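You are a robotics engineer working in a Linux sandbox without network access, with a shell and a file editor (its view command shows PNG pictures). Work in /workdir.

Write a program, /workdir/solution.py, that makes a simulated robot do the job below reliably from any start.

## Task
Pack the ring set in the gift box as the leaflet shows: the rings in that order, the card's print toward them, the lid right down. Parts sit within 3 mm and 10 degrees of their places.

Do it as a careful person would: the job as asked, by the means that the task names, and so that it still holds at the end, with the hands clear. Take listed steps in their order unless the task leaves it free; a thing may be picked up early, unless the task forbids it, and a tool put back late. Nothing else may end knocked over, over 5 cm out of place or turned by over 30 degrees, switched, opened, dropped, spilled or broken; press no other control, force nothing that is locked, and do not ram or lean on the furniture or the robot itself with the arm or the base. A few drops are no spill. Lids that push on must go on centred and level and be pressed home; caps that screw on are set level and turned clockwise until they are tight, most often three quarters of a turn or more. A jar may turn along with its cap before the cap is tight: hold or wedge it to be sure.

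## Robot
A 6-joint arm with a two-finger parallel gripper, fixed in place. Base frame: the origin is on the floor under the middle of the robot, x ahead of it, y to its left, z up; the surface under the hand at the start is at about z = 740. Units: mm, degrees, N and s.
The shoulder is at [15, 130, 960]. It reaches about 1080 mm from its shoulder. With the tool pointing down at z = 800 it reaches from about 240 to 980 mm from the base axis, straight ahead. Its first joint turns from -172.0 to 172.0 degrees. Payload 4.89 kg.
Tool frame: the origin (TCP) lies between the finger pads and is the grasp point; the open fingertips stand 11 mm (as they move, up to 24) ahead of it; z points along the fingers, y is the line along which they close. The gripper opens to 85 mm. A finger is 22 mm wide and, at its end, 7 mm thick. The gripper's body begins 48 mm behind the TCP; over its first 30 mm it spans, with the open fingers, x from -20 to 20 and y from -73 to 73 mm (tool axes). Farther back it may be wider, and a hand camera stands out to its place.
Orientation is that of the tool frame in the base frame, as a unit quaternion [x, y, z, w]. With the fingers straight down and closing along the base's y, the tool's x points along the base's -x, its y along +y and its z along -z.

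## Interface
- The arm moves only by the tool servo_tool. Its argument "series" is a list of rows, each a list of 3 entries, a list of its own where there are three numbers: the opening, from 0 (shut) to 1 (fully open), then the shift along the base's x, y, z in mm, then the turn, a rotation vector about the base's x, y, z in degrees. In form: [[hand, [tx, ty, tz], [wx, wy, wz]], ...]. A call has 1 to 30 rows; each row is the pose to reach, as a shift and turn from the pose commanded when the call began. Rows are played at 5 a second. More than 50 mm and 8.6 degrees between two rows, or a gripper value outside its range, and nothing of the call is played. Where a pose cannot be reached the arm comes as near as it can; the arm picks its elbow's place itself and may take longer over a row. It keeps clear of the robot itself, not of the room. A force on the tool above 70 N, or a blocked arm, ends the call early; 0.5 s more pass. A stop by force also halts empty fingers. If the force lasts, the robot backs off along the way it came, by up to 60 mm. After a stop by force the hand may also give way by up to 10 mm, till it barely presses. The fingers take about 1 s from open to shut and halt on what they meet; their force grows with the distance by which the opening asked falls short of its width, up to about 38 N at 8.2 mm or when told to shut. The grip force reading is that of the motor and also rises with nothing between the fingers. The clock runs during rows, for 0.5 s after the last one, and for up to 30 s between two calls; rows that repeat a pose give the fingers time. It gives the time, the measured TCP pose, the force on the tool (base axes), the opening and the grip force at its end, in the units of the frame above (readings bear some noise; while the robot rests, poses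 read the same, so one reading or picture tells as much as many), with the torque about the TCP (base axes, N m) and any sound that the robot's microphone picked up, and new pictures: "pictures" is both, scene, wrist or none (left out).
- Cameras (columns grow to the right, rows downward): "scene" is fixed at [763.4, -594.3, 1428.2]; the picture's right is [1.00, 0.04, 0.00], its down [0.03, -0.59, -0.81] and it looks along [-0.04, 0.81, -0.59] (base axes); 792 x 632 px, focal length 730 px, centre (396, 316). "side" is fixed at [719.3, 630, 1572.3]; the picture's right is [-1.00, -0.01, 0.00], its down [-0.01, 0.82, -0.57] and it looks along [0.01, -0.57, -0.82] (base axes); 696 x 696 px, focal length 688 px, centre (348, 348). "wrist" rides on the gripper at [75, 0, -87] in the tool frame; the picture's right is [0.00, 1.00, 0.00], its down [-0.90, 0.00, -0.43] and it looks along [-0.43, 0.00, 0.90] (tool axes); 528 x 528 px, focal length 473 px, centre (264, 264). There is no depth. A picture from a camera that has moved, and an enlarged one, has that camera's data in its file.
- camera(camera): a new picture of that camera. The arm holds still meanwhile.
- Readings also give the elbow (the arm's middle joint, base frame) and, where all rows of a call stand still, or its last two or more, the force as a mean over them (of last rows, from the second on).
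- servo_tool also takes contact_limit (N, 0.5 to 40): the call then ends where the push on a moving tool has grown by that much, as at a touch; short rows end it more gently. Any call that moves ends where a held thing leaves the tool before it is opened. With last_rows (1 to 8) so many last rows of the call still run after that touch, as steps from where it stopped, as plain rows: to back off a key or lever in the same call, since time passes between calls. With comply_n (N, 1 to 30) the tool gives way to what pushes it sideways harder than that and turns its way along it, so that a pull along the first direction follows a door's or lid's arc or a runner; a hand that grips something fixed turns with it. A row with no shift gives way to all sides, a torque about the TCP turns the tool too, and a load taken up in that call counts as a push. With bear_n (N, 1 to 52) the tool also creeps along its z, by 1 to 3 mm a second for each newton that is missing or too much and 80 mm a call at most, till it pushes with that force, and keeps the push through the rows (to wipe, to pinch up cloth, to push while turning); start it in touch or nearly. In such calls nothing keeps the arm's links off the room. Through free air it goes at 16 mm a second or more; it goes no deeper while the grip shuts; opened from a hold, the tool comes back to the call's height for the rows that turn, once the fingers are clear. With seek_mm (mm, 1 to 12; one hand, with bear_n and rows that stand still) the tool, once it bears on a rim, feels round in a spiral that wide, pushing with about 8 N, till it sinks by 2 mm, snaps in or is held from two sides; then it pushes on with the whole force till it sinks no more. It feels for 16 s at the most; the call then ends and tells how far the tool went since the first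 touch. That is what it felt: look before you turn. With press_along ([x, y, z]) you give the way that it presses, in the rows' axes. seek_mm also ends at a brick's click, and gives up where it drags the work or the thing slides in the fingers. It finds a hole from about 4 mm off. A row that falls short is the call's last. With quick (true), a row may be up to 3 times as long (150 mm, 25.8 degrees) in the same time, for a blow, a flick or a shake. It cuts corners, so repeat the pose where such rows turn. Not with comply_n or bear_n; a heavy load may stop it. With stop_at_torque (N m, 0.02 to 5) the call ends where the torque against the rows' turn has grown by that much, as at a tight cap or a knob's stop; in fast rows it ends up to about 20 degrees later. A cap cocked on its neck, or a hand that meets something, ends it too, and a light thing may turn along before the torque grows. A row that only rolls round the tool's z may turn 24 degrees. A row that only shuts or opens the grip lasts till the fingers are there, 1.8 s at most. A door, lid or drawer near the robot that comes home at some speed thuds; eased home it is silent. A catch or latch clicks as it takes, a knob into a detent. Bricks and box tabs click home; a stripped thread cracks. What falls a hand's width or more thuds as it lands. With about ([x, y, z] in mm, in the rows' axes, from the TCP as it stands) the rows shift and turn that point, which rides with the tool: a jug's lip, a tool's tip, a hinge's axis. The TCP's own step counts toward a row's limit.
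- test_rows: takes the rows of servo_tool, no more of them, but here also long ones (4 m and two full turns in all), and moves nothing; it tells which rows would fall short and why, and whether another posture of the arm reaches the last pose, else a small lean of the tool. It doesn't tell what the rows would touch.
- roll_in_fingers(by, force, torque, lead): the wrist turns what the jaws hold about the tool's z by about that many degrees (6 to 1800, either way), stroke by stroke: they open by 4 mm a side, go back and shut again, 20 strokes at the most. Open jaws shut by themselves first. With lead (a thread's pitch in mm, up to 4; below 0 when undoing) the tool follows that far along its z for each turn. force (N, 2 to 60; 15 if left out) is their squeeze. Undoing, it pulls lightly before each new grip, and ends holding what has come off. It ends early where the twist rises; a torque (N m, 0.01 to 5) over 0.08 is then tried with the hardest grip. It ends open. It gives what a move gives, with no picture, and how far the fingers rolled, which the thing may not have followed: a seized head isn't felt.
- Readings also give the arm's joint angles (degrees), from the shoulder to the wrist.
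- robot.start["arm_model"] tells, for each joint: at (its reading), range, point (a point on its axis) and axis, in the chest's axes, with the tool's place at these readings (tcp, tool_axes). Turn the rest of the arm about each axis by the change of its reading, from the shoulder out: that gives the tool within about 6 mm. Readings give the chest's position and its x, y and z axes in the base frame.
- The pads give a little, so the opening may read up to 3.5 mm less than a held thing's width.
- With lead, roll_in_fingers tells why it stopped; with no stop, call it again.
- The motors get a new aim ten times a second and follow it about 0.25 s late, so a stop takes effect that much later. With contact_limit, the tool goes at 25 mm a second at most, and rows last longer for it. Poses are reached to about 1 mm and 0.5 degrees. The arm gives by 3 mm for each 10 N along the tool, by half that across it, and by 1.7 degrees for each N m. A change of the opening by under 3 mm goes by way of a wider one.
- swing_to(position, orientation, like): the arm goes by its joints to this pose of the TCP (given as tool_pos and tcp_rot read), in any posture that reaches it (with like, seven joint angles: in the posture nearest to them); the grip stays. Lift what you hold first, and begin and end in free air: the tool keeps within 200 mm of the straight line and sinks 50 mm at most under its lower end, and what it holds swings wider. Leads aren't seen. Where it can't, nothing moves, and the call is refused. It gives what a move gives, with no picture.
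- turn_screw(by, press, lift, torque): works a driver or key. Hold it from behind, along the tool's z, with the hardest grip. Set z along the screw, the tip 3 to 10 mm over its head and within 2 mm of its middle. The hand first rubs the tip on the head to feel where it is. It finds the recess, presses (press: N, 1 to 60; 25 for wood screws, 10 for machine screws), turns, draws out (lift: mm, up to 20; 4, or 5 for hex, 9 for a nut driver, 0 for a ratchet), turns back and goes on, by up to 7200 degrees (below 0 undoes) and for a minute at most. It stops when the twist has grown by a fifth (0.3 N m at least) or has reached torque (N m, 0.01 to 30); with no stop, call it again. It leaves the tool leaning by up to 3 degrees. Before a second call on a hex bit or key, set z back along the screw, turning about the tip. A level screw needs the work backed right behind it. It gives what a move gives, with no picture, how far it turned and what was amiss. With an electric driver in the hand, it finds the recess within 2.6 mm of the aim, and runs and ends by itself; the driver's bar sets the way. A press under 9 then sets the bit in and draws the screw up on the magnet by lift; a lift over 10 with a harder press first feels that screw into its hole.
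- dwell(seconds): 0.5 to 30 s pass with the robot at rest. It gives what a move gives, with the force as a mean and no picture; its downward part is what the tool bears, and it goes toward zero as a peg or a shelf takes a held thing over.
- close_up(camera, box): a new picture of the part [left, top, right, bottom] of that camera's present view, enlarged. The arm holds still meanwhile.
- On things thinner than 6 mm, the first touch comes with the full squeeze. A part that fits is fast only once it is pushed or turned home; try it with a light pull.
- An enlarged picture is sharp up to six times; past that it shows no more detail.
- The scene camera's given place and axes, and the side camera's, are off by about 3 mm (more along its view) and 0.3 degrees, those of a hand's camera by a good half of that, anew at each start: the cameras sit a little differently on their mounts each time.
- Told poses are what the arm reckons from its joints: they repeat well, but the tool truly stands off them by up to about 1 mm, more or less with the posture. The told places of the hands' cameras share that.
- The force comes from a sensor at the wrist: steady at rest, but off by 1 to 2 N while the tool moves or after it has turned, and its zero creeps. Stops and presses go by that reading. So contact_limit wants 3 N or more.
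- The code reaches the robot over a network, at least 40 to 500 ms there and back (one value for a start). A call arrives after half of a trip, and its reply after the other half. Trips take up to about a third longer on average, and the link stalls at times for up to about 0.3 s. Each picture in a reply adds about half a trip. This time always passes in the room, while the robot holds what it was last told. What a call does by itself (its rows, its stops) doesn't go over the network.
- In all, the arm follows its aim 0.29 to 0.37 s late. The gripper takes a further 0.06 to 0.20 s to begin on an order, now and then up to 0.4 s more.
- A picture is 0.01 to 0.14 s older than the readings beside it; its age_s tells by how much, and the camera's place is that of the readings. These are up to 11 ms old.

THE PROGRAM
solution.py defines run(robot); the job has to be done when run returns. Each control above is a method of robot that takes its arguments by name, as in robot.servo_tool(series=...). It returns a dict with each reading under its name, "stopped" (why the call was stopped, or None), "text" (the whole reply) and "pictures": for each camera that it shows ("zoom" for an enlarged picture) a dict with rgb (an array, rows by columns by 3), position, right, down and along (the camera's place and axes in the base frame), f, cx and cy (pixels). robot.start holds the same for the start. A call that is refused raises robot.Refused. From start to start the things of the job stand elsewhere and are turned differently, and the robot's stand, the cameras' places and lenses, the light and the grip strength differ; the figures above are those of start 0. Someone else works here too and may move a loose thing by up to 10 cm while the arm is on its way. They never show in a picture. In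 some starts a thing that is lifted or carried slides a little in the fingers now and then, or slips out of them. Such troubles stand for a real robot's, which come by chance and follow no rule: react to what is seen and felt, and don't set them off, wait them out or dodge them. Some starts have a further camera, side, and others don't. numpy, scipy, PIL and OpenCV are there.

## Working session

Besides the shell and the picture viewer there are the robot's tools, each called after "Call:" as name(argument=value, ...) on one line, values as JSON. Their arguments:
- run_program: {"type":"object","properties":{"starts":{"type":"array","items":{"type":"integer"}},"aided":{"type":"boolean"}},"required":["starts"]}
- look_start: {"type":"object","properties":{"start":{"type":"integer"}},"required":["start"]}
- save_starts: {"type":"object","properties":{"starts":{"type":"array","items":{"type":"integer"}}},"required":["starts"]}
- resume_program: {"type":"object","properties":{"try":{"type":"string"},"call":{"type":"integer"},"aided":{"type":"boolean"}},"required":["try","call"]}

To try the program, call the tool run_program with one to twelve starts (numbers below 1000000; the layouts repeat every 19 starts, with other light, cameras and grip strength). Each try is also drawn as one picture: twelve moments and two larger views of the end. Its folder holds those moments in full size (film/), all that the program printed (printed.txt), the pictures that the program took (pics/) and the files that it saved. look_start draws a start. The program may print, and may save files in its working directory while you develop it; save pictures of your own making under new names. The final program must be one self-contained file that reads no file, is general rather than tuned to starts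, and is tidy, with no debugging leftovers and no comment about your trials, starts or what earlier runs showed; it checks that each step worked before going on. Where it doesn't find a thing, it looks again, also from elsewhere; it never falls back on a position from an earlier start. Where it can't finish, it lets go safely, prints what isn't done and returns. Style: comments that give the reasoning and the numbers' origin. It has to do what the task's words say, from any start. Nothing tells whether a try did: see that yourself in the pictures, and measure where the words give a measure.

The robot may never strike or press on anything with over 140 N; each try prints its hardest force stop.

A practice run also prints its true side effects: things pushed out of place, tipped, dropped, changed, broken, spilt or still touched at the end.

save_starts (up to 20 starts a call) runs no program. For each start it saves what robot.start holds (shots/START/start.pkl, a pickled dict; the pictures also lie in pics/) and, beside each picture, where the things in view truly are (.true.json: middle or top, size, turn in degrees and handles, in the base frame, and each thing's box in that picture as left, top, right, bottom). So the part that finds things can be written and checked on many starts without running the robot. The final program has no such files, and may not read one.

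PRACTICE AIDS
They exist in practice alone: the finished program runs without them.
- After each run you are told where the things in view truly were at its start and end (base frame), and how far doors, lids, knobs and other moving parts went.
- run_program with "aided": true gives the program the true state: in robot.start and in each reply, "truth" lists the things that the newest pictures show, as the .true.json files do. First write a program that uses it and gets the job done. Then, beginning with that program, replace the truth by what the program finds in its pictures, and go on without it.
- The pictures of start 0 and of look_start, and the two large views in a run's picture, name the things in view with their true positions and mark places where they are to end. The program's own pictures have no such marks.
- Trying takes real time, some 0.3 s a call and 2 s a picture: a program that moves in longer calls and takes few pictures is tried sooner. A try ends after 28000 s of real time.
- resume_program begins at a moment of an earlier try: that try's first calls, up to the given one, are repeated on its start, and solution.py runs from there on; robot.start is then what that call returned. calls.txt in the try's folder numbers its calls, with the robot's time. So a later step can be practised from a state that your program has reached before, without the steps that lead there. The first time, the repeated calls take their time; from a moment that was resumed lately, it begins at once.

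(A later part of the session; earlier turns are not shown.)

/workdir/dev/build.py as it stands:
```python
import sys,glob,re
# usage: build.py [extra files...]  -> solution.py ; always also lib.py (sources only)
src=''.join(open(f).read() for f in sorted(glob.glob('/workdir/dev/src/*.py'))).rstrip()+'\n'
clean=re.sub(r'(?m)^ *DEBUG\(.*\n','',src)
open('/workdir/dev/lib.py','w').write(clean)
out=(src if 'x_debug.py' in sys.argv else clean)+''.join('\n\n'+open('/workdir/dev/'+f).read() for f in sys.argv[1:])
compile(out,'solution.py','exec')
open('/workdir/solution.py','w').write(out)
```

```bash
cd /workdir/dev; ls; python3 build.py; wc /workdir/solution.py; awk 'length>100' /workdir/solution.py | head; df -h /workdir | tail -1
```

```text
b1.py
b2.py
b3.py
base0.py
build.py
c1.py
c10.py
c11.py
c12.py
c13.py
c14.py
c15.py
c16.py
c17.py
c18.py
c19.py
c2.py
c20.py
c21.py
c22.py
c23.py
c24.py
c3.py
c4.py
c5.py
c6.py
c8.py
c9.py
cal.pkl
ds.py
e1.py
e2.py
e3.py
e4.py
e_tmp.py
ed.py
fake.py
h1.py
l1.py
l2.py
lib.py
lib_old.py
m_fing.py
m_pad.py
m_rest.py
m_ring.py
meas.py
mont.py
p1.py
p2.py
p3.py
p4.py
p5.py
p6.py
pic.py
sh2.sh
show.sh
slips.py
src
src_v1
src_v2
src_v3
src_v4
src_v5
st.py
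t1.py
t2.py
t3.py
t_cal.py
t_col.py
t_find.py
things.pkl
x_collect.py
x_debug.py
x_drop.py
x_fine.py
x_push.py
x_resume.py
x_seek.py
x_sweep.py
  2105  13600 103561 /workdir/solution.py
/dev/vda        252G   26G   56G  32% /
```

```bash
cd /workdir; sed -n 1,520p solution.py
```

```text
"""Pack the ring set in the gift box as the leaflet shows.

The leaflet's steps are followed in order: pad into the box, rings into the pad, card
behind them, lid on. Every fit has only about half a millimetre of play, so each part
is measured by fitting its outline to enlarged pictures, once where it lies and again
in the fingers, and is lowered by feel. A ring that does not stand is stood up first.

Units are mm, degrees and N. A pose is a 4 x 4 matrix, in the base frame unless said.
"""
import contextlib
import copy
import functools
import itertools

import cv2
import numpy as np
from scipy.ndimage import minimum_filter
from scipy.spatial.transform import Rotation

# ---------------------------------------------------------------- sizes of the parts
# Measured in enlarged pictures. Each part's frame lies in its middle, with x along its
# length and z up; y points from the ring slots to the card slot and on to the leaflet.
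BOX = np.array([114, 55, 16.0])
BOX_FLOOR = 4.0
PAD = np.array([107, 48, 22.0])
RING_SLOT, RING_SLOT_Y, RING_PITCH, RING_SLOT_DEPTH = (22.1, 4.9), -7.0, 25.5, 11.0
CARD_SLOT, CARD_SLOT_Y, CARD_SLOT_DEPTH = (62.0, 2.1), 16.0, 11.0
CARD = np.array([60, 1.1, 32.0])
LID, LID_WALL = np.array([114, 55, 37.0]), 2.3
# A ring's frame lies in the middle of its band, y along the finger hole, z to the stone.
# Band and stone are superellipses, given by half sizes and exponent.
BAND, BAND_POWER, BAND_HALF_WIDTH, BAND_WIRE = 10.4, 4.65, 1.8, 0.8
STONE, STONE_POWER, STONE_Z = np.array([7.68, 5.75, 3.45]), 2.7, 13.55
# The board's frame lies in the middle of its top; rack and card holder are part of it.
TABLE_Z = 740.0
BOARD = np.array([500, 200, 12.0])
BOARD_Z = TABLE_Z + BOARD[2]
MAT = (494, 194, .2)
RACK, RACK_AT = np.array([176, 24, 15.0]), (-135, -65, 7.5)
HOLDER, HOLDER_AT = np.array([72, 20, 12.0]), (140, -65, 6)
HOLDER_SLOT_DEPTH = 9.0
LEAFLET, LEAFLET_SLOPE = (420, 297), 63  # an A3 sheet that leans back
# Each stone's range of hue in degrees and its least saturation and brightness, all
# with the board's grey mat taken for white. Wood and gold have hues of 30 to 45.
STONE_COLOURS = {"green": (85, 145, .25, .35), "orange": (5, 25, .58, .75),
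                 "purple": (245, 310, .22, .4), "teal": (155, 198, .27, .6),
                 "pink": (315, 359, .11, 1.1)}

X, Y, Z = np.eye(3)


class Trouble(Exception):
    """A step did not work and may be tried again; the text says what was seen or felt."""


class Stuck(Exception):
    """The job cannot be finished."""


def title(name):
    return f"{name} ring" if name in STONE_COLOURS else name


# -------------------------------------------------------------------------- geometry
def unit(v):
    v = np.asarray(v, float)
    return v / (np.linalg.norm(v, axis=-1, keepdims=True) + 1e-12)


def pose(axes=None, origin=(0, 0, 0)):
    T = np.eye(4)
    if axes is not None:
        T[:3, :3] = axes
    T[:3, 3] = origin
    return T


def shift(x, y, z):
    return pose(None, (x, y, z))


def spin(axis, degrees):
    return pose(cv2.Rodrigues(unit(axis) * np.radians(degrees))[0])


def inv(T):
    return pose(T[:3, :3].T, -T[:3, :3].T @ T[:3, 3])


def apply(T, points):
    return np.asarray(points, float) @ T[:3, :3].T + T[:3, 3]


def nudged(T, step):
    """T shifted by step[:3] and turned about its own origin by the vector step[3:]."""
    return pose(cv2.Rodrigues(np.radians(step[3:]))[0] @ T[:3, :3], T[:3, 3] + step[:3])


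def step_between(A, B):
    """The step with which nudged() takes A to B."""
    turn = Rotation.from_matrix(B[:3, :3] @ A[:3, :3].T).as_rotvec(degrees=True)
    return np.r_[B[:3, 3] - A[:3, 3], turn]


def gap(A, B):
    """Distance and angle between two poses."""
    step = step_between(A, B)
    return np.linalg.norm(step[:3]), np.linalg.norm(step[3:])


def within(A, B, distance, angle):
    return np.less(gap(A, B), (distance, angle)).all()


def heading(direction):
    return np.degrees(np.arctan2(direction[1], direction[0]))


def tilt(T):
    return np.degrees(np.arccos(np.clip(T[2, 2], -1, 1)))


def level(T):
    return shift(*T[:3, 3]) @ spin(Z, heading(T[:3, 0]))


def turned_like(T, other):
    """T or T turned end for end, whichever is nearer to the other pose."""
    return min((T, T @ spin(Z, 180)), key=lambda A: gap(A, other)[1])


def corners(size):
    return np.array(list(itertools.product((-.5, .5), repeat=3))) * size


def block_distance(points, block):
    """Distance of points from a block (pose, size); below zero inside it."""
    T, size = block
    over = np.abs((points - T[:3, 3]) @ T[:3, :3]) - np.asarray(size) / 2
    return np.linalg.norm(np.maximum(over, 0), axis=-1) + np.minimum(over.max(-1), 0)


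def clearance(points, blocks):
    """Distance of each point from the nearest of the blocks."""
    return np.min([block_distance(points, block) for block in blocks], 0, initial=np.inf)


def hidden(points, eye, blocks):
    """Which of the points have one of the blocks between them and the eye."""
    result = np.zeros(len(points), bool)
    far = np.linalg.norm(eye - points, axis=1) - 15  # short of the camera's own housing
    for T, size in blocks:
        start = (points - T[:3, 3]) @ T[:3, :3]
        way = unit(eye - points) @ T[:3, :3] + 1e-9
        a, b = (np.asarray(size) / 2 - start) / way, (-np.asarray(size) / 2 - start) / way
        enter, leave = np.minimum(a, b).max(1), np.maximum(a, b).min(1)
        result |= (leave > enter) & (leave > .8) & (enter < far)
    return result


def placed(T, blocks):
    return [(T @ local, size) for local, size in blocks]


# -------------------------------------------------------------------------- pictures
class View:
    """A picture, the pose of its camera, and the blocks known to stand in the way."""

    def __init__(self, picture, mount_error):
        axes = np.stack([picture[k] for k in ("right", "down", "along")], 1)
        self.told = pose(Rotation.from_matrix(axes).as_matrix(), picture["position"])
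        self.camera = self.told @ mount_error
        self.f = picture["f"]
        self.centre = np.array([picture["cx"], picture["cy"]]) - .5
        self.rgb = np.asarray(picture["rgb"], np.uint8)
        self.size = np.array(self.rgb.shape[1::-1])
        self.blocks = []
        # Colour counts for more than brightness, since shadows change only the latter.
        lab = cv2.cvtColor(np.float32(self.rgb) / 255, cv2.COLOR_RGB2Lab)
        self.lab = cv2.GaussianBlur(lab * np.float32([1, 1.5, 1.5]), (0, 0), .7)

    @property
    def eye(self):
        return self.camera[:3, 3]

    def depth(self, points):
        return np.maximum((points - self.eye) @ self.camera[:3, 2], 1)

    def project(self, points):
        sideways = (points - self.eye) @ self.camera[:3, :2]
        return self.centre + self.f * sideways / self.depth(points)[..., None]

    def shows(self, points, margin=3):
        pixels = self.project(points)
        return ((pixels > margin) & (pixels < self.size - 1 - margin)).all(-1)

    def rays(self, pixels):
        sideways = (np.asarray(pixels, float) - self.centre) / self.f
        return unit(sideways @ self.camera[:3, :2].T + self.camera[:3, 2])

    def at_height(self, pixels, z):
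        rays = self.rays(pixels)
        return self.eye + rays * (z - self.eye[2]) / np.minimum(rays[..., 2:], -1e-3)

    def flattened(self, image, plane, size, cell):
        """The image as it lies on a plane: columns along its x, rows along its y."""
        corner = inv(self.camera) @ plane @ shift(-size[0] / 2, -size[1] / 2, 0)
        lens = np.array([[self.f, 0, self.centre[0]], [0, self.f, self.centre[1]], [0, 0, 1]])
        return cv2.warpPerspective(image, lens @ (corner[:3, [0, 1, 3]] * [cell, cell, 1]),
                                   (int(size[0] / cell), int(size[1] / cell)),
                                   flags=cv2.INTER_LINEAR | cv2.WARP_INVERSE_MAP)

    def hsv(self, grey):
        """Hue, saturation and brightness, on a scale where the colour grey is white 1."""
        smooth = cv2.GaussianBlur(np.float32(self.rgb / grey), (0, 0), .8)
        return cv2.split(cv2.cvtColor(smooth, cv2.COLOR_RGB2HSV))


def crossing(eyes, rays):
    """The point nearest to all the rays, and its largest distance from one of them."""
    across = [np.eye(3) - np.outer(r, r) for r in rays]
    point = np.linalg.lstsq(sum(across), sum(a @ e for a, e in zip(across, eyes)), rcond=None)[0]
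    return point, max(np.linalg.norm(a @ (point - e)) for a, e in zip(across, eyes))


# -------------------------------------------------------------------------- outlines
# An outline is a function of the eye's place in a part's frame. It gives points on the
# part's edges, the edges' directions, and directions to the side that looks plain.
def joined(*pieces):
    return tuple(np.concatenate(column) for column in zip(*pieces))


def line(start, end, outward, spacing=4.0):
    start, end = np.asarray(start, float), np.asarray(end, float)
    count = max(2, int(np.linalg.norm(end - start) / spacing))
    along = np.linspace(0, 1, count + 2)[1:-1, None]
    return (start + along * (end - start), np.tile(unit(end - start), (count, 1)),
            np.tile(unit(outward), (count, 1)))


def block_outline(size, rounding=0.0, spacing=4.0):
    """The silhouette of a block whose edges are rounded by that radius."""
    half = np.asarray(size) / 2

    def outline(eye):
        lines = []
        for k, a, b in itertools.product(range(3), (-1, 1), (-1, 1)):
            along, first, second = np.roll(np.eye(3), -k, 0) * [[1], [a], [b]]
            middle = (first + second) * (half - rounding)
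            sight = unit(eye - middle)
            if (sight @ first > 0) != (sight @ second > 0):
                outward = unit(first * abs(sight @ second) + second * abs(sight @ first))
                middle = middle + outward * rounding
                lines.append(line(middle - along * half, middle + along * half, outward, spacing))
        return joined(*lines)
    return outline


def slot_rim(x, y, size):
    middle, a, b = np.array([x, y, PAD[2] / 2]), X * size[0] / 2, Y * size[1] / 2
    return joined(*(line(middle + out - along, middle + out + along, out)
                    for out, along in ((a, b), (-a, b), (b, a), (-b, a))))


PAD_SLOTS = joined(slot_rim(0, CARD_SLOT_Y, CARD_SLOT),
                   *(slot_rim((k - 1.5) * RING_PITCH, RING_SLOT_Y, RING_SLOT) for k in range(4)))
box_outline = block_outline(BOX, 1.2)
pad_body_outline = block_outline(PAD, .3)
holder_outline = block_outline(HOLDER, 0.0, 2.0)
lid_outline = block_outline(LID, 1.0, 3.0)
card_outline = block_outline(CARD, 0.0, 1.5)


def slots_outline(eye):
    """The slots' rims, if the pad's top is seen at more than 10 degrees."""
    in_sight = unit(eye - Z * PAD[2] / 2)[2] > .17
    return tuple(column[:len(column) * in_sight] for column in PAD_SLOTS)


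def pad_outline(eye):
    return joined(pad_body_outline(eye), slots_outline(eye))


def board_outline(eye):
    """The board is wood on wood; its grey mat, the rack and the holder show far better."""
    pieces = []
    for size, at in ((MAT, np.zeros(3)), (RACK, RACK_AT), (HOLDER, HOLDER_AT)):
        points, along, outward = block_outline(size, 0, 6)(eye - at)
        pieces.append((points + at, along, outward))
    return joined(*pieces)


def band_curve(count):
    """Points round the outside of a ring's band, with their normals."""
    angle = (np.arange(count) + .5) * 2 * np.pi / count
    circle = np.stack([np.cos(angle), 0 * angle, np.sin(angle)], 1)
    points = BAND * circle / np.linalg.norm(circle, BAND_POWER, axis=1, keepdims=True)
    # The wire is wound as a helix that advances 0.9 mm a turn.
    points[:, 1] = -.9 * np.arctan2(circle[:, 0], -circle[:, 2]) / (2 * np.pi)
    return points, unit(np.sign(circle) * np.abs(circle) ** (BAND_POWER - 1))


def stone_surface(normals):
    """The points of the stone at which it has these normals."""
    dual = STONE_POWER / (STONE_POWER - 1)
    scaled = np.abs(normals * STONE)
    scaled /= np.linalg.norm(scaled, dual, axis=-1, keepdims=True)
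    return STONE * np.sign(normals) * scaled ** (dual - 1) + Z * STONE_Z


def ring_outline(eye):
    """The band's outer and inner silhouette and the stone's, where they stand free."""
    points, normals = band_curve(64)
    along = np.cross(normals, Y)
    rim = np.outer(np.sign(((eye - points) * normals).sum(1)) * np.sign(eye[1]), Y)
    sight = unit(eye - Z * STONE_Z)
    across = unit(np.cross(sight, [.3, .5, .1]))
    around = unit(points[::2, ::2]) @ np.stack([across, np.cross(sight, across)])
    points, along, outward = joined(
        (points - rim * BAND_HALF_WIDTH, along, normals - rim),
        (points + rim * BAND_HALF_WIDTH - normals * BAND_WIRE, along, rim - normals),
        (stone_surface(around), np.cross(around, sight), around))
    # Follow the line of sight just outside each point; drop those where it meets the ring.
    sights = unit(eye - points)
    aside = unit(np.cross(sights, along))
    aside *= np.sign((aside * outward).sum(1))[:, None]
    trail = (points + .6 * aside)[:, None] + sights[:, None] * np.arange(-24, 24, .7)[:, None]
    x, y, z = np.float32(trail).transpose(2, 0, 1)
    radius = (np.abs(x) ** BAND_POWER + np.abs(z) ** BAND_POWER) ** (1 / BAND_POWER)
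    in_band = (np.abs(y) < BAND_HALF_WIDTH) & (radius < BAND) & (radius > BAND - BAND_WIRE)
    in_setting = ((x / 8.8) ** 2 + (y / 6.6) ** 2 < 1) & (np.abs(z - 11.4) < 1.3)
    in_stone = (np.abs(np.float32((trail - Z * STONE_Z) / STONE)) ** STONE_POWER).sum(2) < 1
    free = ~(in_band | in_setting | in_stone).any(1)
    return points[free], along[free], outward[free]


# ------------------------------------------------------------------ fitting outlines
FREE = (20, 20, 20, 20, 20, 20)
# How far edges are looked for, step by step, from a rough guess and from a close one.
NARROWING, CLOSE = (7, 6, 5, 4, 3, 2, 1.5, 1, .7), (2, 1.5, 1, .7, .5)


def find_edges(view, outline, T, reach):
    """Look across an outline, up to reach mm to each side, for edges in the picture.

    Gives the outline's visible points, the directions across it, how far along them
    the edge lies, and how clearly it shows (0 to 1). An edge counts as clear when the
    picture is plain just outside it, which tells a silhouette from grooves and glints.
    """
    points, along, outward = outline(apply(inv(T), view.eye))
    points, along, outward = apply(T, points), along @ T[:3, :3].T, outward @ T[:3, :3].T
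    across = np.cross(unit(view.eye - points), along)
    seen = (view.shows(points, 6) & (np.linalg.norm(across, axis=1) > .25)
            & ~hidden(points, view.eye, view.blocks))
    if not seen.any():
        return np.zeros((0, 3)), np.zeros((0, 3)), np.zeros(0), np.zeros(0)
    points, along, outward, across = points[seen], along[seen], outward[seen], unit(across[seen])
    across *= np.sign((across * outward).sum(1))[:, None]
    pixels = view.project(points)
    tangent = unit(view.project(points + .1 * along) - pixels)
    normal = tangent[:, ::-1] * [1, -1]
    scale = 10 * ((view.project(points + .1 * across) - pixels) * normal).sum(1)
    normal, scale = normal * np.sign(scale)[:, None], np.abs(scale)

    half = int(max(2, reach * np.median(scale)))
    plain = int(np.clip(.9 * np.median(scale), 3, 8))
    steps = np.arange(-half - 2, half + plain + 6.0)
    grid = pixels[:, None] + normal[:, None] * steps[:, None]
    profile = np.mean([cv2.remap(view.lab, np.float32(grid + k * tangent[:, None]), None,
                                 cv2.INTER_LINEAR, borderMode=cv2.BORDER_REPLICATE)
                       for k in np.linspace(-4.5, 4.5, 7)], 0)
    slope = np.linalg.norm(profile[:, 2:] - profile[:, :-2], axis=2)
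    n = 2 * half + 1
    before, here, after = slope[:, :n], slope[:, 1:n + 1], slope[:, 2:n + 2]
    outside = np.max([slope[:, k:k + n] for k in range(5, 5 + plain)], 0)
    # 0.7 is about twice the slope that the cameras' grain gives on a plain surface.
    clear = here / (here + 2 * outside + .7) * (here >= before) * (here >= after)
    best = np.arange(len(points)), (clear * np.exp(-.2 * (steps[2:n + 2] / half) ** 2)).argmax(1)
    a, b, c = before[best], here[best], after[best]
    found = best[1] - half + np.clip(.5 * (a - c) / (a - 2 * b + c - 1e-6), -.5, .5)
    return points, across, found / scale, np.clip((clear[best] - .35) / .25, 0, 1)


def tolerance(view, T):
    """How far an edge may lie off a right fit: the arm's repeatability, or most of a pixel."""
    return max(.25, .7 * view.depth(T[:3, 3]) / view.f)


def agreement(outline, T, views, least=.15, slack=False):
    """The share of the visible outline that lies on edges of the pictures.

    If less than the share `least` of it is visible, the lack counts against it. With
    slack it may shift in each picture by the 1 mm that the arm's postures differ.
    """
    shares, whole = [], 0
    for view in views:
        seen = fit(outline, T, [view], (1, .7), (.3, .3, .3, .01, .01, .01)) if slack else T
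        limit = 1.6 * tolerance(view, seen)
        _, _, off, clear = find_edges(view, outline, seen, limit)
        shares.extend(clear * np.exp(-.5 * (off / limit) ** 2))
        whole += len(outline(apply(inv(seen), view.eye))[0])
    return sum(shares) / max(len(shares), least * whole, 1)


def edge_equations(view, outline, T, reach):
    """Weighted linear equations for a step of the part and for one of the camera."""
    points, across, off, clear = find_edges(view, outline, T, reach)
    spread = max(tolerance(view, T), reach / 3)
    weight = np.sqrt(clear) / (1 + (off / (1.5 * spread)) ** 2) / (2 * spread)
    part = np.c_[across, np.radians(np.cross(points - T[:3, 3], across))]
    axes = view.camera[:3, :3]
    camera = -np.c_[across @ axes, np.radians(np.cross(points - view.eye, across)) @ axes]
    return part * weight[:, None], camera * weight[:, None], off * weight


def fit(outline, guess, views, reaches, freedom=FREE, frame=None):
    """The pose near the guess at which the outline lies on the pictures' edges.

    The search narrows through reaches. freedom says how far the guess may be off, along
    and about the axes of frame (or its own), and holds what the pictures do not tell.
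    """
    T, frame = guess, guess if frame is None else frame
    lever = np.eye(6)
    lever[:3, 3:] = np.radians(np.cross(np.eye(3), (frame - guess)[:3, 3])).T
    hold = np.kron(np.eye(2), frame[:3, :3].T) @ lever / np.array(freedom)[:, None]
    for reach in reaches:
        A, _, b = joined(*(edge_equations(view, outline, T, reach) for view in views))
        step = np.linalg.lstsq(np.r_[A, hold], np.r_[b, hold @ step_between(T, guess)], rcond=None)
        T = nudged(T, step[0])
    return T


def best_fit(outline, guesses, views, reaches, freedom=FREE, frame=None, least=.15):
    """Fit from each guess; gives the best agreement and its pose."""
    fits = [fit(outline, guess, views, reaches, freedom, frame) for guess in guesses]
    return max(((agreement(outline, T, views, least), T) for T in fits),
               key=lambda rated: rated[0], default=(0, None))


def refit(outline, T, view, freedom):
    """Fit a thing of known pose to one picture; if need be, from 1 mm to each side too."""
    rating, seen = best_fit(outline, [T], [view], CLOSE, freedom)
    if rating > .7:
        return rating, seen
    guesses = [shift(x, y, 0) @ T for x, y in itertools.product((0, 1, -1), repeat=2)]
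    return best_fit(outline, guesses, [view], CLOSE, freedom)


def fit_mount(views, known, outline=None, T=None):
    """Find how a camera sits off its told place, and put its views right.

    known lists (view, outline, pose) of things whose pose is certain. A further thing,
    seen in all the views, may be given with a rough pose that is fitted along.
    """
    error = inv(views[0].told) @ views[0].camera
    # The mounts are told to be off by about 3 mm and 0.3 degrees.
    hold = np.diag(1 / np.array([20] * 6 + [3, 3, 5, .3, .3, .3]))
    for reach in (6, 5, 4, 3, 2, 1.5, 1, .7, .7):
        rows = [edge_equations(view, outline, T, reach) for view in views if outline]
        for sighting in known:
            part, camera, off = edge_equations(*sighting, reach)
            rows.append((0 * part, camera, off))
        part, camera, off = joined(*rows)
        back = hold @ np.r_[np.zeros(6), step_between(error, pose())]
        step = np.linalg.lstsq(np.r_[np.c_[part, camera], hold], np.r_[off, back], rcond=None)[0]
        error = error @ nudged(pose(), step[6:])
        T = nudged(T, step[:6]) if outline else None
        for view in views:
            view.camera = view.told @ error
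    return error, T


# -------------------------------------------------------------------- finding things
def is_wood(hue, saturation):
    return (hue > 22) & (hue < 62) & (saturation > .27)


def is_dull(hue, saturation):
    return (saturation < .36) & ~((hue > 190) & (saturation > .25))


def rectangles(view, image, rate, middle, span, cell, count=1, yaws=range(0, 180, 3)):
    """Level poses at the height of middle where rate(flattened image) peaks, best first."""
    peaks = []
    for yaw in yaws:
        plane = shift(*middle) @ spin(Z, yaw)
        rating = rate(view.flattened(image, plane, (span, span), cell))
        for _ in range(count):
            _, value, _, at = cv2.minMaxLoc(rating)
            peaks.append((value, plane @ shift(*(np.array(at) * cell - span / 2), 0)))
            cv2.circle(rating, at, int(8 / cell), -9, -1)
    return distinct(peaks, count, 8, 10)


def distinct(rated, count, distance, angle):
    """The best of the (rating, pose) pairs, leaving out those close to a better one."""
    kept = []
    for value, T in sorted(rated, key=lambda pair: -pair[0]):
        if not any(within(turned_like(T, other), other, distance, angle) for _, other in kept):
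            kept.append((value, T))
        if len(kept) == count:
            break
    return kept


def patches(view, inside, around, size, middle, span, cell, count=1):
    """Rectangles of that size filled by one mask and framed by another; rated 0 to 1."""
    inner = np.round(np.array(size[:2]) / cell).astype(int)
    outer = inner + 2 * int(size[1] / 6 / cell)
    share = inner.prod() / outer.prod()

    def rate(flat):
        within, wider = cv2.blur(flat, tuple(inner)), cv2.blur(flat, tuple(outer))
        return within[..., 0] * (wider[..., 1] - share * within[..., 1]) / (1 - share)
    masks = np.float32(np.dstack([inside, around]))
    return rectangles(view, masks, rate, middle, span, cell, count)


def board_candidates(view):
    """A grey rectangle on the wooden table, anywhere in the arm's reach."""
```

```bash
cd /workdir; sed -n 520,1060p solution.py
```

```text
    """A grey rectangle on the wooden table, anywhere in the arm's reach."""
    hue, saturation, value = view.hsv(128)
    wood = is_wood(hue, saturation)
    return patches(view, ~wood & (value > .2), wood & (value > .9), BOARD,
                   (650, 0, BOARD_Z), 1500, 5)


def lying_blocks(search, size, middle):
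    """Rated poses of a block that lies flat or on its long side, from a search for its top."""
    rated = []
    for turn, (length, width, height) in ((pose(), size), (spin(X, 90), size[[0, 2, 1]])):
        for rating, top in search((length, width), (*middle[:2], BOARD_Z + height - 2)):
            rated.append((rating, top @ shift(0, 0, -height / 2) @ turn))
    return rated


# Each of these gives rated rough poses of a part within span mm round a place.
def box_candidates(view, grey, middle, span):
    hue, saturation, value = view.hsv(grey)
    blue = (hue > 190) & (hue < 245) & (saturation > .2) & (value < 1)
    return patches(view, blue, ~blue, BOX, (*middle[:2], BOARD_Z + BOX[2] / 2), span, 1.5)


def pad_candidates(view, grey, middle, span):
    _, saturation, value = view.hsv(grey)
    white = (saturation < .16) & (value > 1.35)
    return lying_blocks(lambda size, at: patches(view, white, ~white, size, at, span, 1.5, 2),
                        PAD, middle)


def frames(view, inside, size, middle, span):
    """Rectangles of that size, filled by a mask, that show an edge along all four sides.

    Edges are averaged along their length to lift them out of the grain, and count the
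    same however strong, so that faint ones are not outdone by those of other things.
    """
    length, width = (int(side) for side in size[:2])

    def sides(flat, along, across):
        slope = cv2.blur(cv2.Sobel(flat, cv2.CV_32F, 0, 1, ksize=1), (15, 1))
        slope = slope - cv2.blur(slope, (1, 9))  # soft shadows drop out
        slope = cv2.sqrt(cv2.transform(slope * slope, np.ones((1, 3))))
        slope = cv2.dilate(slope ** 2 / (slope ** 2 + .7), np.ones((5, 1)))
        slope = cv2.blur(slope, (along, 1))
        return np.roll(slope, across // 2, 0) * np.roll(slope, -(across // 2), 0)

    def rate(flat):
        lab = np.ascontiguousarray(flat[..., :3])
        edges = sides(lab, length, width) * sides(cv2.transpose(lab), width, length).T
        return np.maximum(edges, 0) ** .25 * cv2.blur(flat[..., 3], (length, width))
    return rectangles(view, np.dstack([view.lab, np.float32(inside)]), rate, middle, span, 1.0, 3)


def lid_candidates(view, grey, middle, span):
    """The clear lid dulls what lies behind it: nothing in it is dark or of a full colour."""
    hue, saturation, value = view.hsv(grey)
    dull = is_dull(hue, saturation) & (value > .75)
    return lying_blocks(lambda size, at: frames(view, dull, size, at, span), LID, middle)


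def card_candidates(view, grey, middle, span):
    """A card that has fallen flat: cream on one side and brown on the other."""
    hue, saturation, _ = view.hsv(grey)
    warm = (hue > 15) & (hue < 65) & (saturation > .06)
    faces = frames(view, warm, CARD[::2], (*middle[:2], BOARD_Z - 4), span)
    return [(rating, face @ spin(X, 90)) for rating, face in faces]


def tipped(T, size):
    """A level block's pose, and the same tipped about its top, as over the board's edge."""
    top = shift(0, 0, np.abs(T[2, :3]) @ size / 2) @ level(T)
    return [T] + [top @ spin(axis, 11) @ inv(top) @ T for axis in (X, -X, Y, -Y)]


def straight_edges(view):
    """The two ends, in pixels, of each of the picture's longest straight edges."""
    detector = cv2.createLineSegmentDetector(cv2.LSD_REFINE_STD, .7, .7, .6)
    found = [detector.detect(np.uint8(np.clip(2.5 * channel + offset, 0, 255)))[0]
             for channel, offset in zip(cv2.split(view.lab), (0, 128, 70))]
    ends = np.concatenate([np.zeros((0, 1, 4))] + [f for f in found if f is not None])
    ends = ends.reshape(-1, 2, 2)
    return ends[np.argsort(-np.linalg.norm(ends[:, 1] - ends[:, 0], axis=1))[:250]]


def edges_in_space(views, edges):
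    """The two ends of each line in space on which edges of two pictures overlap."""
    lines = [np.zeros((0, 2, 3))]
    for (view, own), (other, theirs) in itertools.permutations(zip(views, edges), 2):
        rays, fan = view.rays(own), other.rays(theirs)
        planes = unit(np.cross(fan[:, 0], fan[:, 1]))
        slopes = np.inner(rays, planes).swapaxes(1, 2) + 1e-9
        far = (planes @ (other.eye - view.eye))[:, None] / slopes
        ends = view.eye + rays[:, None] * far[..., None]
        # Where those ends fall along the other picture's edge, from 0 to 1.
        way = fan[:, 1:] - fan[:, :1]
        share = ((unit(ends - other.eye) - fan[:, :1]) * way).sum(3) / (way * way).sum(2)
        overlap = np.ptp(np.clip(share, 0, 1), 2) / np.maximum(np.ptp(share, 2), 1)
        crosswise = np.abs(unit(np.cross(rays[:, 0], rays[:, 1])) @ planes.T) < .995
        on_table = (np.abs(ends[..., 2] - TABLE_Z - 55) < 58).all(2)
        lines.append(ends[(overlap > .6) & crosswise & on_table])
    return np.concatenate(lines)


def tumbled_blocks(views, size, floors):
    """Poses of a block at any tilt, for a part that has fallen against or onto others.

    The block is hinged on each edge that two pictures show and that belongs to nothing
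    known, and is swung round it till its other edges lie on edges too.
    """
    edges = [straight_edges(view) for view in views]
    lines = edges_in_space(views, edges)
    lines = lines[np.unique(np.round(lines / 3), axis=0, return_index=True)[1]]
    lines = lines[clearance(lines, views[-1].blocks).max(1) > 2]
    start, end = np.r_[lines, lines[:, ::-1]].transpose(1, 0, 2)
    hinges = np.tile(pose(), (len(start), 1, 1))
    x, y = unit(end - start), unit(np.cross(Z, end - start))
    hinges[:, :3] = np.stack([x, y, np.cross(x, y), start], 2)
    poses, pieces = [], []
    for axes in (np.roll(np.eye(3), -k, 0) for k in range(3)):
        length, width, height = axes @ size
        fitting = hinges[np.abs(np.linalg.norm(end - start, axis=1) / length - .85) < .22]
        for angle, side in itertools.product(range(0, 360, 6), (1, -1)[:1 + (min(size) > 3)]):
            middle = pose(axes, (length / 2, side * width / 2, height / 2))
            poses.append(fitting @ spin(X, angle) @ middle)
        for a, b in itertools.product((-.5, .5), repeat=2) if length > 3 else ():
            ends = np.array([(-.5, a, b), (.5, a, b)]) @ axes * size
            pieces.append(line(*ends, Z, max(size) / 5))
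    poses = np.concatenate(poses)
    points = corners(size) @ poses[:, :3, :3].swapaxes(1, 2) + poses[:, None, :3, 3]
    poses = poses[clearance(points, floors).min(1) > -4]
    points, along, _ = joined(*pieces)
    points = points @ poses[:, :3, :3].swapaxes(1, 2) + poses[:, None, :3, 3]
    along = along @ poses[:, :3, :3].swapaxes(1, 2)

    hits, shown = np.zeros((2, len(poses)))
    for view, ends in zip(views, edges):
        drawn = np.zeros((18, *view.size[::-1]), np.uint8)  # a layer for each 10 degrees
        thickness = int(size[0] / 20 * view.f / view.depth(view.at_height(view.centre, BOARD_Z)))
        for (a, b), turn in itertools.product(ends, (-5, 5)):
            layer = drawn[int((heading(b - a) + turn) // 10) % 18]
            cv2.line(layer, np.int32(a + .5), np.int32(b + .5), 1, max(2, thickness))
        pixels, inside = view.project(points), view.shows(points)
        layers = np.int32(heading((view.project(points + along) - pixels).T).T // 10) % 18
        columns, rows = np.int32((pixels + .5) * inside[..., None]).transpose(2, 0, 1)
        hits += (drawn[layers, rows, columns] * inside).mean(1)
        shown += inside.mean(1)
    rating = hits / (shown + .5)
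    rated = [(rating[k], poses[k]) for k in np.argsort(-rating)[:600]]
    return [T for _, T in distinct(rated, 8, 6, 180)]


def colour_blobs(hsv, colour, paler=1.0):
    """(area in pixels, middle) of each blob of a stone's colour, and the mask of them."""
    low, high, saturation, value = STONE_COLOURS[colour]
    mask = np.uint8((hsv[0] > low) & (hsv[0] < high) & (hsv[1] > saturation * paler)
                    & (hsv[2] > value))
    mask = cv2.morphologyEx(mask, cv2.MORPH_OPEN, np.ones((3, 3)))
    _, _, stats, middles = cv2.connectedComponentsWithStats(mask)
    return list(zip(stats[1:, cv2.CC_STAT_AREA], middles[1:])), mask


def stone_sightings(view, grey, colour):
    """(area in mm2, pixel) of each thing that may be that stone, largest first."""
    blobs, sightings = sorted(colour_blobs(view.hsv(grey), colour)[0], key=lambda b: -b[0]), []
    while blobs:
        scale = view.f / view.depth(view.at_height(blobs[0][1], BOARD_Z + 10))
        # Glints and the band cut a stone into pieces; gather those within its length.
        near = [np.linalg.norm(middle - blobs[0][1]) < 14 * scale for _, middle in blobs]
        areas, middles = zip(*itertools.compress(blobs, near))
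        blobs = [blob for blob, taken in zip(blobs, near) if not taken]
        if 6 < sum(areas) / scale ** 2 < 300:
            sightings.append((sum(areas) / scale ** 2, np.average(middles, 0, areas)))
    return sightings


def ring_turns():
    """Orientations about 12 degrees apart; a ring looks the same turned half round."""
    k = np.arange(300) + .5
    angles = [(2.39996 * i, np.arccos(1 - i / 150), roll)  # a golden-angle spiral
              for i in k for roll in np.radians(np.arange(0, 180, 12))]
    return Rotation.from_euler("ZYZ", angles).as_matrix()


def ring_guesses(views, grey, colour, stone):
    """Poses of a ring round its stone at which the band lies along lines in the pictures."""
    turns = ring_turns()
    points, normals = band_curve(28)
    free = points[:, 2] < 8
    points = (points[free] * .96 - Z * (STONE_Z + .7)) @ turns.transpose(0, 2, 1) + stone
    along = np.cross(normals[free], Y) @ turns.transpose(0, 2, 1)
    rating = np.zeros(len(turns))
    for view in views:
        dx, dy = (cv2.Sobel(view.lab, cv2.CV_32F, *order, scale=.25) for order in ((1, 0), (0, 1)))
        tensor = np.dstack([(dy * dy).sum(2), (dx * dx).sum(2), -2 * (dx * dy).sum(2)])
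        tensor /= tensor[..., :2].sum(2, keepdims=True) + 16  # all clear lines count alike
        tensor = cv2.GaussianBlur(tensor, (0, 0), view.f / view.depth(stone))
        on_stone = np.float32(colour_blobs(view.hsv(grey), colour)[1])
        pixels = view.project(points)
        tx, ty = unit(view.project(points + along) - pixels).transpose(2, 0, 1)
        a, b, c, covered = cv2.split(cv2.remap(np.dstack([tensor, on_stone]), np.float32(pixels),
                                               None, cv2.INTER_LINEAR))
        lines = np.sqrt(np.maximum(a * tx * tx + b * ty * ty + c * tx * ty, 0))
        rating += np.where(covered > .5, .4, np.minimum(lines, .55)).mean(1)
    rated = [(rating[k], pose(turns[k], stone) @ shift(0, 0, -STONE_Z - .7))
             for k in np.argsort(-rating)[:200]]
    return [T for _, T in distinct(rated, 6, 99, 18)]


def find_leaflet(view, grey, board):
    """The pose of the leaflet's sheet, from its foot: paper with bare wood in front."""
    hue, saturation, value = view.hsv(grey)
    masks = np.dstack([(saturation < .2) & (value > .9), is_wood(hue, saturation)])
    cell, strip = 2, 6

    def rate(flat):
        flat = cv2.blur(flat, (LEAFLET[0] // cell, strip))
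        return np.roll(flat[..., 0], -strip // 2, 0) * np.roll(flat[..., 1], strip // 2 + 1, 0)
    value, foot = rectangles(view, np.float32(masks), rate, apply(board, (0, 330, -BOARD[2])),
                             760, cell, 1, heading(board[:3, 0]) + np.arange(-40, 40, 1.5))[0]
    return foot @ spin(X, LEAFLET_SLOPE) @ shift(0, LEAFLET[1] / 2, 0) if value > .4 else None


def read_leaflet(view, grey, leaflet):
    """The stones from left to right with the card behind them, as drawn from above.

    That drawing is the one with four large ovals in a level, evenly spaced row.
    """
    sheet = view.flattened(np.float32(view.rgb / grey), leaflet, (520, 300), .5)
    hsv = cv2.split(cv2.cvtColor(cv2.GaussianBlur(sheet, (0, 0), 1.5), cv2.COLOR_RGB2HSV))
    ovals = [(*middle, area, colour) for colour in STONE_COLOURS
             for area, middle in colour_blobs(hsv, colour, .7)[0] if 300 < area < 4000]
    rows = []
    for row in itertools.combinations(sorted(ovals), 4):
        x, y, areas, colours = zip(*row)
        pitch = np.mean(np.diff(x))
        if len(set(colours)) == 4 and max(np.ptp(y), np.ptp(np.diff(x))) < .25 * pitch:
            rows.append((min(areas), colours, np.mean(x), np.mean(y), pitch))
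    if not rows:
        return None
    _, colours, x, y, pitch = max(rows)
    # The beige pad reaches farther on the card's side of the row.
    beige = (hsv[0] > 25) & (hsv[0] < 70) & (hsv[1] > .12)
    below, above = (cv2.getRectSubPix(np.float32(beige), (int(3 * pitch), int(.35 * pitch)),
                                      (x, y + side * pitch)).mean() for side in (-1, 1))
    return list(colours if above > below - .3 else colours[::-1])


BLOCK_HOPS = [shift(*way * axis) for way in (-5, 5) for axis in (X, Y, Z)]


def polished(outline, guesses, views, reaches, hops, least=.15):
    """The best fit; as it may have caught on a neighbouring edge, it is tried with hops."""
    rating, T = best_fit(outline, guesses, views, reaches, least=least)
    while T is not None:
        other = best_fit(outline, [T @ hop for hop in hops], views, reaches[-5:], least=least)
        if other[0] < rating + .02:
            break
        rating, T = other
    return rating, T


# Each measure_ function gives (agreement, pose) of a part near a place, from close views.
def measure_block(search, size, outline, views, grey, near):
    rated = [pair for view in views for pair in search(view, grey, near, 2.1 * size[0])]
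    guesses = [guess for _, T in distinct(rated, 5, 3, 4) for guess in tipped(T, size)]
    return polished(outline, guesses, views, NARROWING, BLOCK_HOPS, .6)


def measure_box(views, grey, near):
    guesses = [T for view in views for _, T in box_candidates(view, grey, near, 240)]
    return best_fit(box_outline, guesses, views, NARROWING, (20, 20, 2, .05, .05, 20))


def by_its_slots(views, body):
    """Of the four ways in which the pad fills that body, the one that its slots show."""
    ways = []
    for T in (body, *(body @ spin(axis, 180) for axis in (X, Y, Z))):
        # A face that no picture shows may have the slots; one seen blank has not.
        shown = any(len(slots_outline(apply(inv(T), view.eye))[0]) for view in views)
        ways.append((agreement(slots_outline, T, views, slack=True) if shown else .4, T))
    return fit(pad_outline, max(ways, key=lambda way: way[0])[1], views, NARROWING[6:])


def is_pale(size, views, grey, T):
    """Whether a block looks like pad or lid: the box has nearly their size, but is dark blue."""
    points, pale = apply(T, block_skin((pose(), size - 8), 4)), []
    for view in views:
        seen = points[view.shows(points) & ~hidden(points, view.eye, view.blocks)]
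        columns, rows = np.int32(view.project(seen)).T
        pale.extend(is_dull(*view.hsv(grey)[:2])[rows, columns])
    return sum(pale) > .75 * len(pale)


def card_side(views, grey, card):
    """Masks of ink, of cream paper and of brown on the card's -y side; None if none shows it."""
    facing = [(unit(card[:3, 3] - view.eye) @ card[:3, 1], view) for view in views
              if view.shows(apply(card, corners((46, 0, 24)))).all()]
    squareness, view = max(facing, key=lambda pair: pair[0], default=(0, None))
    if squareness < .2:
        return None
    hue, saturation, light = (view.flattened(image, card @ spin(X, 90), (46, 24), .2)
                              for image in (*view.hsv(grey)[:2], view.lab[..., 0]))
    ink = light < .7 * cv2.dilate(light, np.ones((1, 15)))
    return ink, saturation < .25, (hue > 22) & (hue < 36) & (saturation > .3) & (saturation < .6)


def is_card(views, grey, card):
    """Edges of other things may frame a card's size by chance; its colours tell it from those."""
    sides = [card_side(views, grey, T) for T in (card, card @ spin(Z, 180))]
    shares = [max(brown.mean(), cream.mean() * (ink.mean() > .015))
              for ink, cream, brown in filter(None, sides)]
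    return min(shares, default=0) > .55


def by_its_print(views, grey, card):
    """The card's pose, turned so that the cream side is toward -y and the bold line on top."""
    ways = []
    for T in (card, card @ spin(Z, 180)):
        side = card_side(views, grey, T)
        if side is None:  # a side that no picture shows may be the cream one; a brown one is not
            ways.append((.4, T))
        else:
            lower, upper = (half.mean() for half in np.split(side[0], 2))
            ways.append((side[1].mean(), T if upper >= lower else T @ spin(Y, 180)))
    return max(ways, key=lambda way: way[0])[1]


def stone_place(views, grey, colour, near):
    """Where the lines of sight to a stone cross, or None."""
    eyes, rays = [], []
    for view in views:
        for _, pixel in stone_sightings(view, grey, colour):
            if np.linalg.norm(view.at_height(pixel, near[2]) - near) < 45:
                eyes.append(view.eye)
                rays.append(view.rays(pixel))
                break
    if len(eyes) < 2:
        return None
    place, miss = crossing(eyes, rays)
    return place if miss < 4 else None


def measure_ring(views, grey, near, colour):
    stone = stone_place(views, grey, colour, near)
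    guesses = [] if stone is None else ring_guesses(views, grey, colour, stone)
    hops = [shift(0, 0, STONE_Z) @ spin(axis, way) @ shift(0, 0, -STONE_Z)
            for way in (-12, -6, 6, 12) for axis in (X, Y, Z)]
    return polished(ring_outline, guesses, views, (3, 2.5) + CLOSE, hops)


# -------------------------------------------------------------------------- the hand
FULL_OPENING = 85.0
# The told place of the wrist camera in the tool frame; it looks 25.5 degrees inward.
WRIST_CAMERA = shift(75, 0, -86.8) @ spin(Y, -25.5) @ spin(Z, 90)


def fingertip(opening):
    """How far the tips stand ahead of the TCP: the fingers swing on 57 mm links."""
    return 24.6 - 57.15 + np.sqrt(57.15 ** 2 - (opening / 2 - 5.4) ** 2)


def hand_blocks(opening):
    """The hand as blocks in the tool frame, from its told sizes and its pictures."""
    tip, inner = fingertip(opening), opening / 2
    blocks = []
    for side in (-1, 1):
        blocks += [(shift(0, side * (inner + 3.5), tip - 19), (22, 7, 38)),     # pad
                   (shift(0, side * (inner + 10), tip - 24), (15, 7, 35)),      # its back
                   (shift(0, side * (inner + 16), tip - 57), (36, 30, 38))]     # knuckle
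    return blocks + [(shift(0, 0, -68), (40, 146, 40)),                         # body
                     (shift(0, 0, -135), (76, 76, 114)),                        # wrist
                     (shift(-43, 0, -106), (24, 34, 46)),                       # connector
                     (WRIST_CAMERA @ shift(0, 0, -17), (32, 32, 32))]           # camera


def block_skin(block, spacing):
    """Points all over a block's faces."""
    T, size = block
    ticks = [np.linspace(-.5, .5, int(np.ceil(s / spacing)) + 1) for s in size]
    grid = np.stack(np.meshgrid(*ticks), -1).reshape(-1, 3)
    return apply(T, grid[np.abs(grid).max(1) > .499] * size)


def hand_skin(opening):
    """Points on the hand: close together on the fingers, which go among the parts."""
    return np.concatenate([block_skin(block, 5.5 if min(block[1]) < 10 else 16)
                           for block in hand_blocks(opening)])


def finger_outline(opening):
    """The edges of the finger pads that the wrist camera sees against the table."""
    tip, lines = fingertip(opening), []
    grazing = unit([tip + 83, 0, 68])  # square to the line of sight over the near corner
    for side in (-1, 1):
        inner, out = Y * side * opening / 2, Y * side
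        corner = inner + [6, 0, tip - 5] + 5 * grazing  # the corners have a 5 mm radius
        lines += [line(inner + [-11, 0, tip - 6], inner + [-11, 0, tip - 31], -out, 2),
                  line(inner + [-6, 0, tip], inner + [6, 0, tip], -out, 1.5),
                  line(corner + out, corner + 5.5 * out, grazing, .4),
                  line(inner + 6.6 * out + [11, 0, tip - 5],
                       inner + 6.6 * out + [11, 0, tip - 13], out, 1.5)]
    return lambda eye: joined(*lines)


# --------------------------------------------------------------------------- the arm
class Arm:
    """Moves the tool to poses in the base frame and takes pictures."""

    def __init__(self, robot):
        self.robot = robot
        self.model = robot.start["arm_model"]
        self.chest = pose(None, robot.start["chest position"])
        self.reading = robot.start
        self.bias = np.zeros(3)  # from the tool's told place to where its camera's puts it
        self.aim = self.measured
        self.opening = min(FULL_OPENING, self.width)
        self.mount_error = {name: pose() for name in robot.start["pictures"]}
        self.lenses = {name: View(p, pose()) for name, p in robot.start["pictures"].items()}
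        self.fixed_cameras = [name for name in self.lenses if name != "wrist"]

    @property
    def measured(self):
        return pose(Rotation.from_quat(self.reading["tcp_rot"]).as_matrix(),
                    self.reading["tool_pos"] + self.bias)

    @property
    def width(self):
        return self.reading["gripper_width"]

    def forward(self, angles):
        """The tool's pose, and a point and the axis of each joint, at these angles."""
        T, model, points, axes = self.chest, self.model, [], []
        for angle, at, point, axis in zip(angles, model["at"], model["point"], model["axis"]):
            points.append(apply(T, point))
            axes.append(T[:3, :3] @ axis)
            turn = spin(axis, angle - at)
            turn[:3, 3] = point - turn[:3, :3] @ point
            T = T @ turn
        tool = pose(np.transpose(model["tool_axes"]), model["tcp"])
        return T @ tool, np.array(points), np.array(axes)

    def joints_for(self, tool):
        """Joint angles that reach the pose, elbow up and clear of the stops, or None."""
        swing = heading(tool[:3, 3]) - 10  # the shoulder sits to the left of the first axis
        angles = np.array([swing, 30, 0, 90, 120, 90, swing - heading(tool[:3, 1]) + 90])
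        for _ in range(25):
            T, points, axes = self.forward(angles)
            miss = step_between(T, tool)
            if np.abs(miss).max() < .05:
                angles[6] = (angles[6] + 180) % 360 - 180
                low, high = np.transpose(self.model["range"])
                free = np.minimum(angles - low, high - angles)[high > low]
                return angles if free.min() > 6 else None
            rates = np.c_[np.radians(np.cross(axes, T[:3, 3] - points)), axes].T
            step = np.linalg.lstsq(rates, miss, rcond=1e-6)[0]
            angles = angles + step * min(1, 25 / np.abs(step).max())
        return None

    def play(self, poses, **options):
        """Go through the poses, one row each. Gives why the arm stopped early, or None."""
        for first in range(0, len(poses), 20):  # 20 rows turn by less than half a turn
            chunk = poses[first:first + 20]
            steps = [step_between(self.aim, T) for T in chunk]
            rows = [[float(self.opening / FULL_OPENING), s[:3].tolist(), s[3:].tolist()]
                    for s in steps]
            self.reading = self.robot.servo_tool(series=rows, **options)
            self.aim = chunk[-1]
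            if self.reading["stopped"] or gap(self.aim, self.measured)[0] > 8:
                self.aim = self.measured
                return self.reading["stopped"] or "the arm fell short"
        return None

    @staticmethod
    def straight(start, end, stride):
        """Poses along a straight way, at most stride mm and 8 degrees apart."""
        distance, angle = gap(start, end)
        count = int(max(distance / stride, angle / 8)) + 1
        return [nudged(start, step_between(start, end) * (k + 1) / count) for k in range(count)]

    def move(self, tool, stride=15.0, **options):
        return self.play(self.straight(self.aim, tool, stride) + [tool], **options)

    def settle(self, tool, narrow):
        """Come to a pose within 0.2 mm in one direction; joint friction leaves up to 0.7."""
        for _ in range(5):
            self.move(tool, 5)
            miss = step_between(tool, self.measured)[:3] * [1, 1, 0]
            if abs(miss @ narrow) < .2 and np.linalg.norm(miss) < .45:
                break
            self.aim = shift(*.7 * miss) @ tool
        self.aim = tool

    def seek(self):
        """Bear down lightly on a rim and feel round for the opening."""
        self.play([self.aim] * 5, bear_n=4, seek_mm=4, press_along=[0, 0, -1])
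        self.aim = self.measured

    def travel(self, tool, height):
        """Go up to the height, across and down to the pose.

        The tool turns as the joints would, so the wrist never runs into its stop.
        """
        up, over = (shift(0, 0, max(0, height - T[2, 3])) @ T for T in (self.aim, tool))
        start, end = np.array(self.reading["joint angles"], float), self.joints_for(tool)
        if end is None:
            raise Trouble("a pose is out of the arm's reach")
        for T in (up, over):  # at full stretch the arm has to draw in as it rises
            for _ in range(12):
                if np.hypot(*T[:2, 3]) > 900 and self.joints_for(T) is None:
                    T[:2, 3] *= .995
        count = int(max(gap(up, over)[0] / 35, np.abs(end - start)[3:].max() / 7.5)) + 1
        across = [up]
        for share in np.arange(1, count) / count:
            axes = self.forward(start + share * (end - start))[0][:3, :3]
            across.append(pose(axes, up[:3, 3] + share * (over - up)[:3, 3]))
        # The arm lags, so it waits for a row at each corner lest it cut it.
        legs = [(self.aim, up, 20), (up, up, 1),
                *((a, b, 36) for a, b in zip(across, across[1:] + [over])),
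                (over, over, 1), (over, tool, 20), (tool, tool, 1)]
        stopped = self.play([T for leg in legs for T in self.straight(*leg)])
        if stopped:
            raise Trouble(stopped.split(";")[0])

    def set_opening(self, opening):
        self.opening = float(np.clip(opening, 0, FULL_OPENING))
        self.play([self.aim])

    def view(self, camera="wrist", around=None, span=None):
        """A new picture; with around and span, enlarged to span mm round that point."""
        lens = self.lenses[camera]
        told = self.aim @ WRIST_CAMERA if camera == "wrist" else lens.told
        lens.camera = told @ self.mount_error[camera]
        if around is None:
            reply = self.robot.camera(camera=camera)
        else:
            around = np.asarray(around, float)
            # More than six times shows nothing further.
            share = np.clip(span * lens.f / lens.depth(around) / lens.size.min(), 1 / 6, .99)
            half = share * lens.size / 2
            middle = np.clip(lens.project(around), half, lens.size - half)
            box = [int(round(edge)) for edge in np.r_[middle - half, middle + half]]
```

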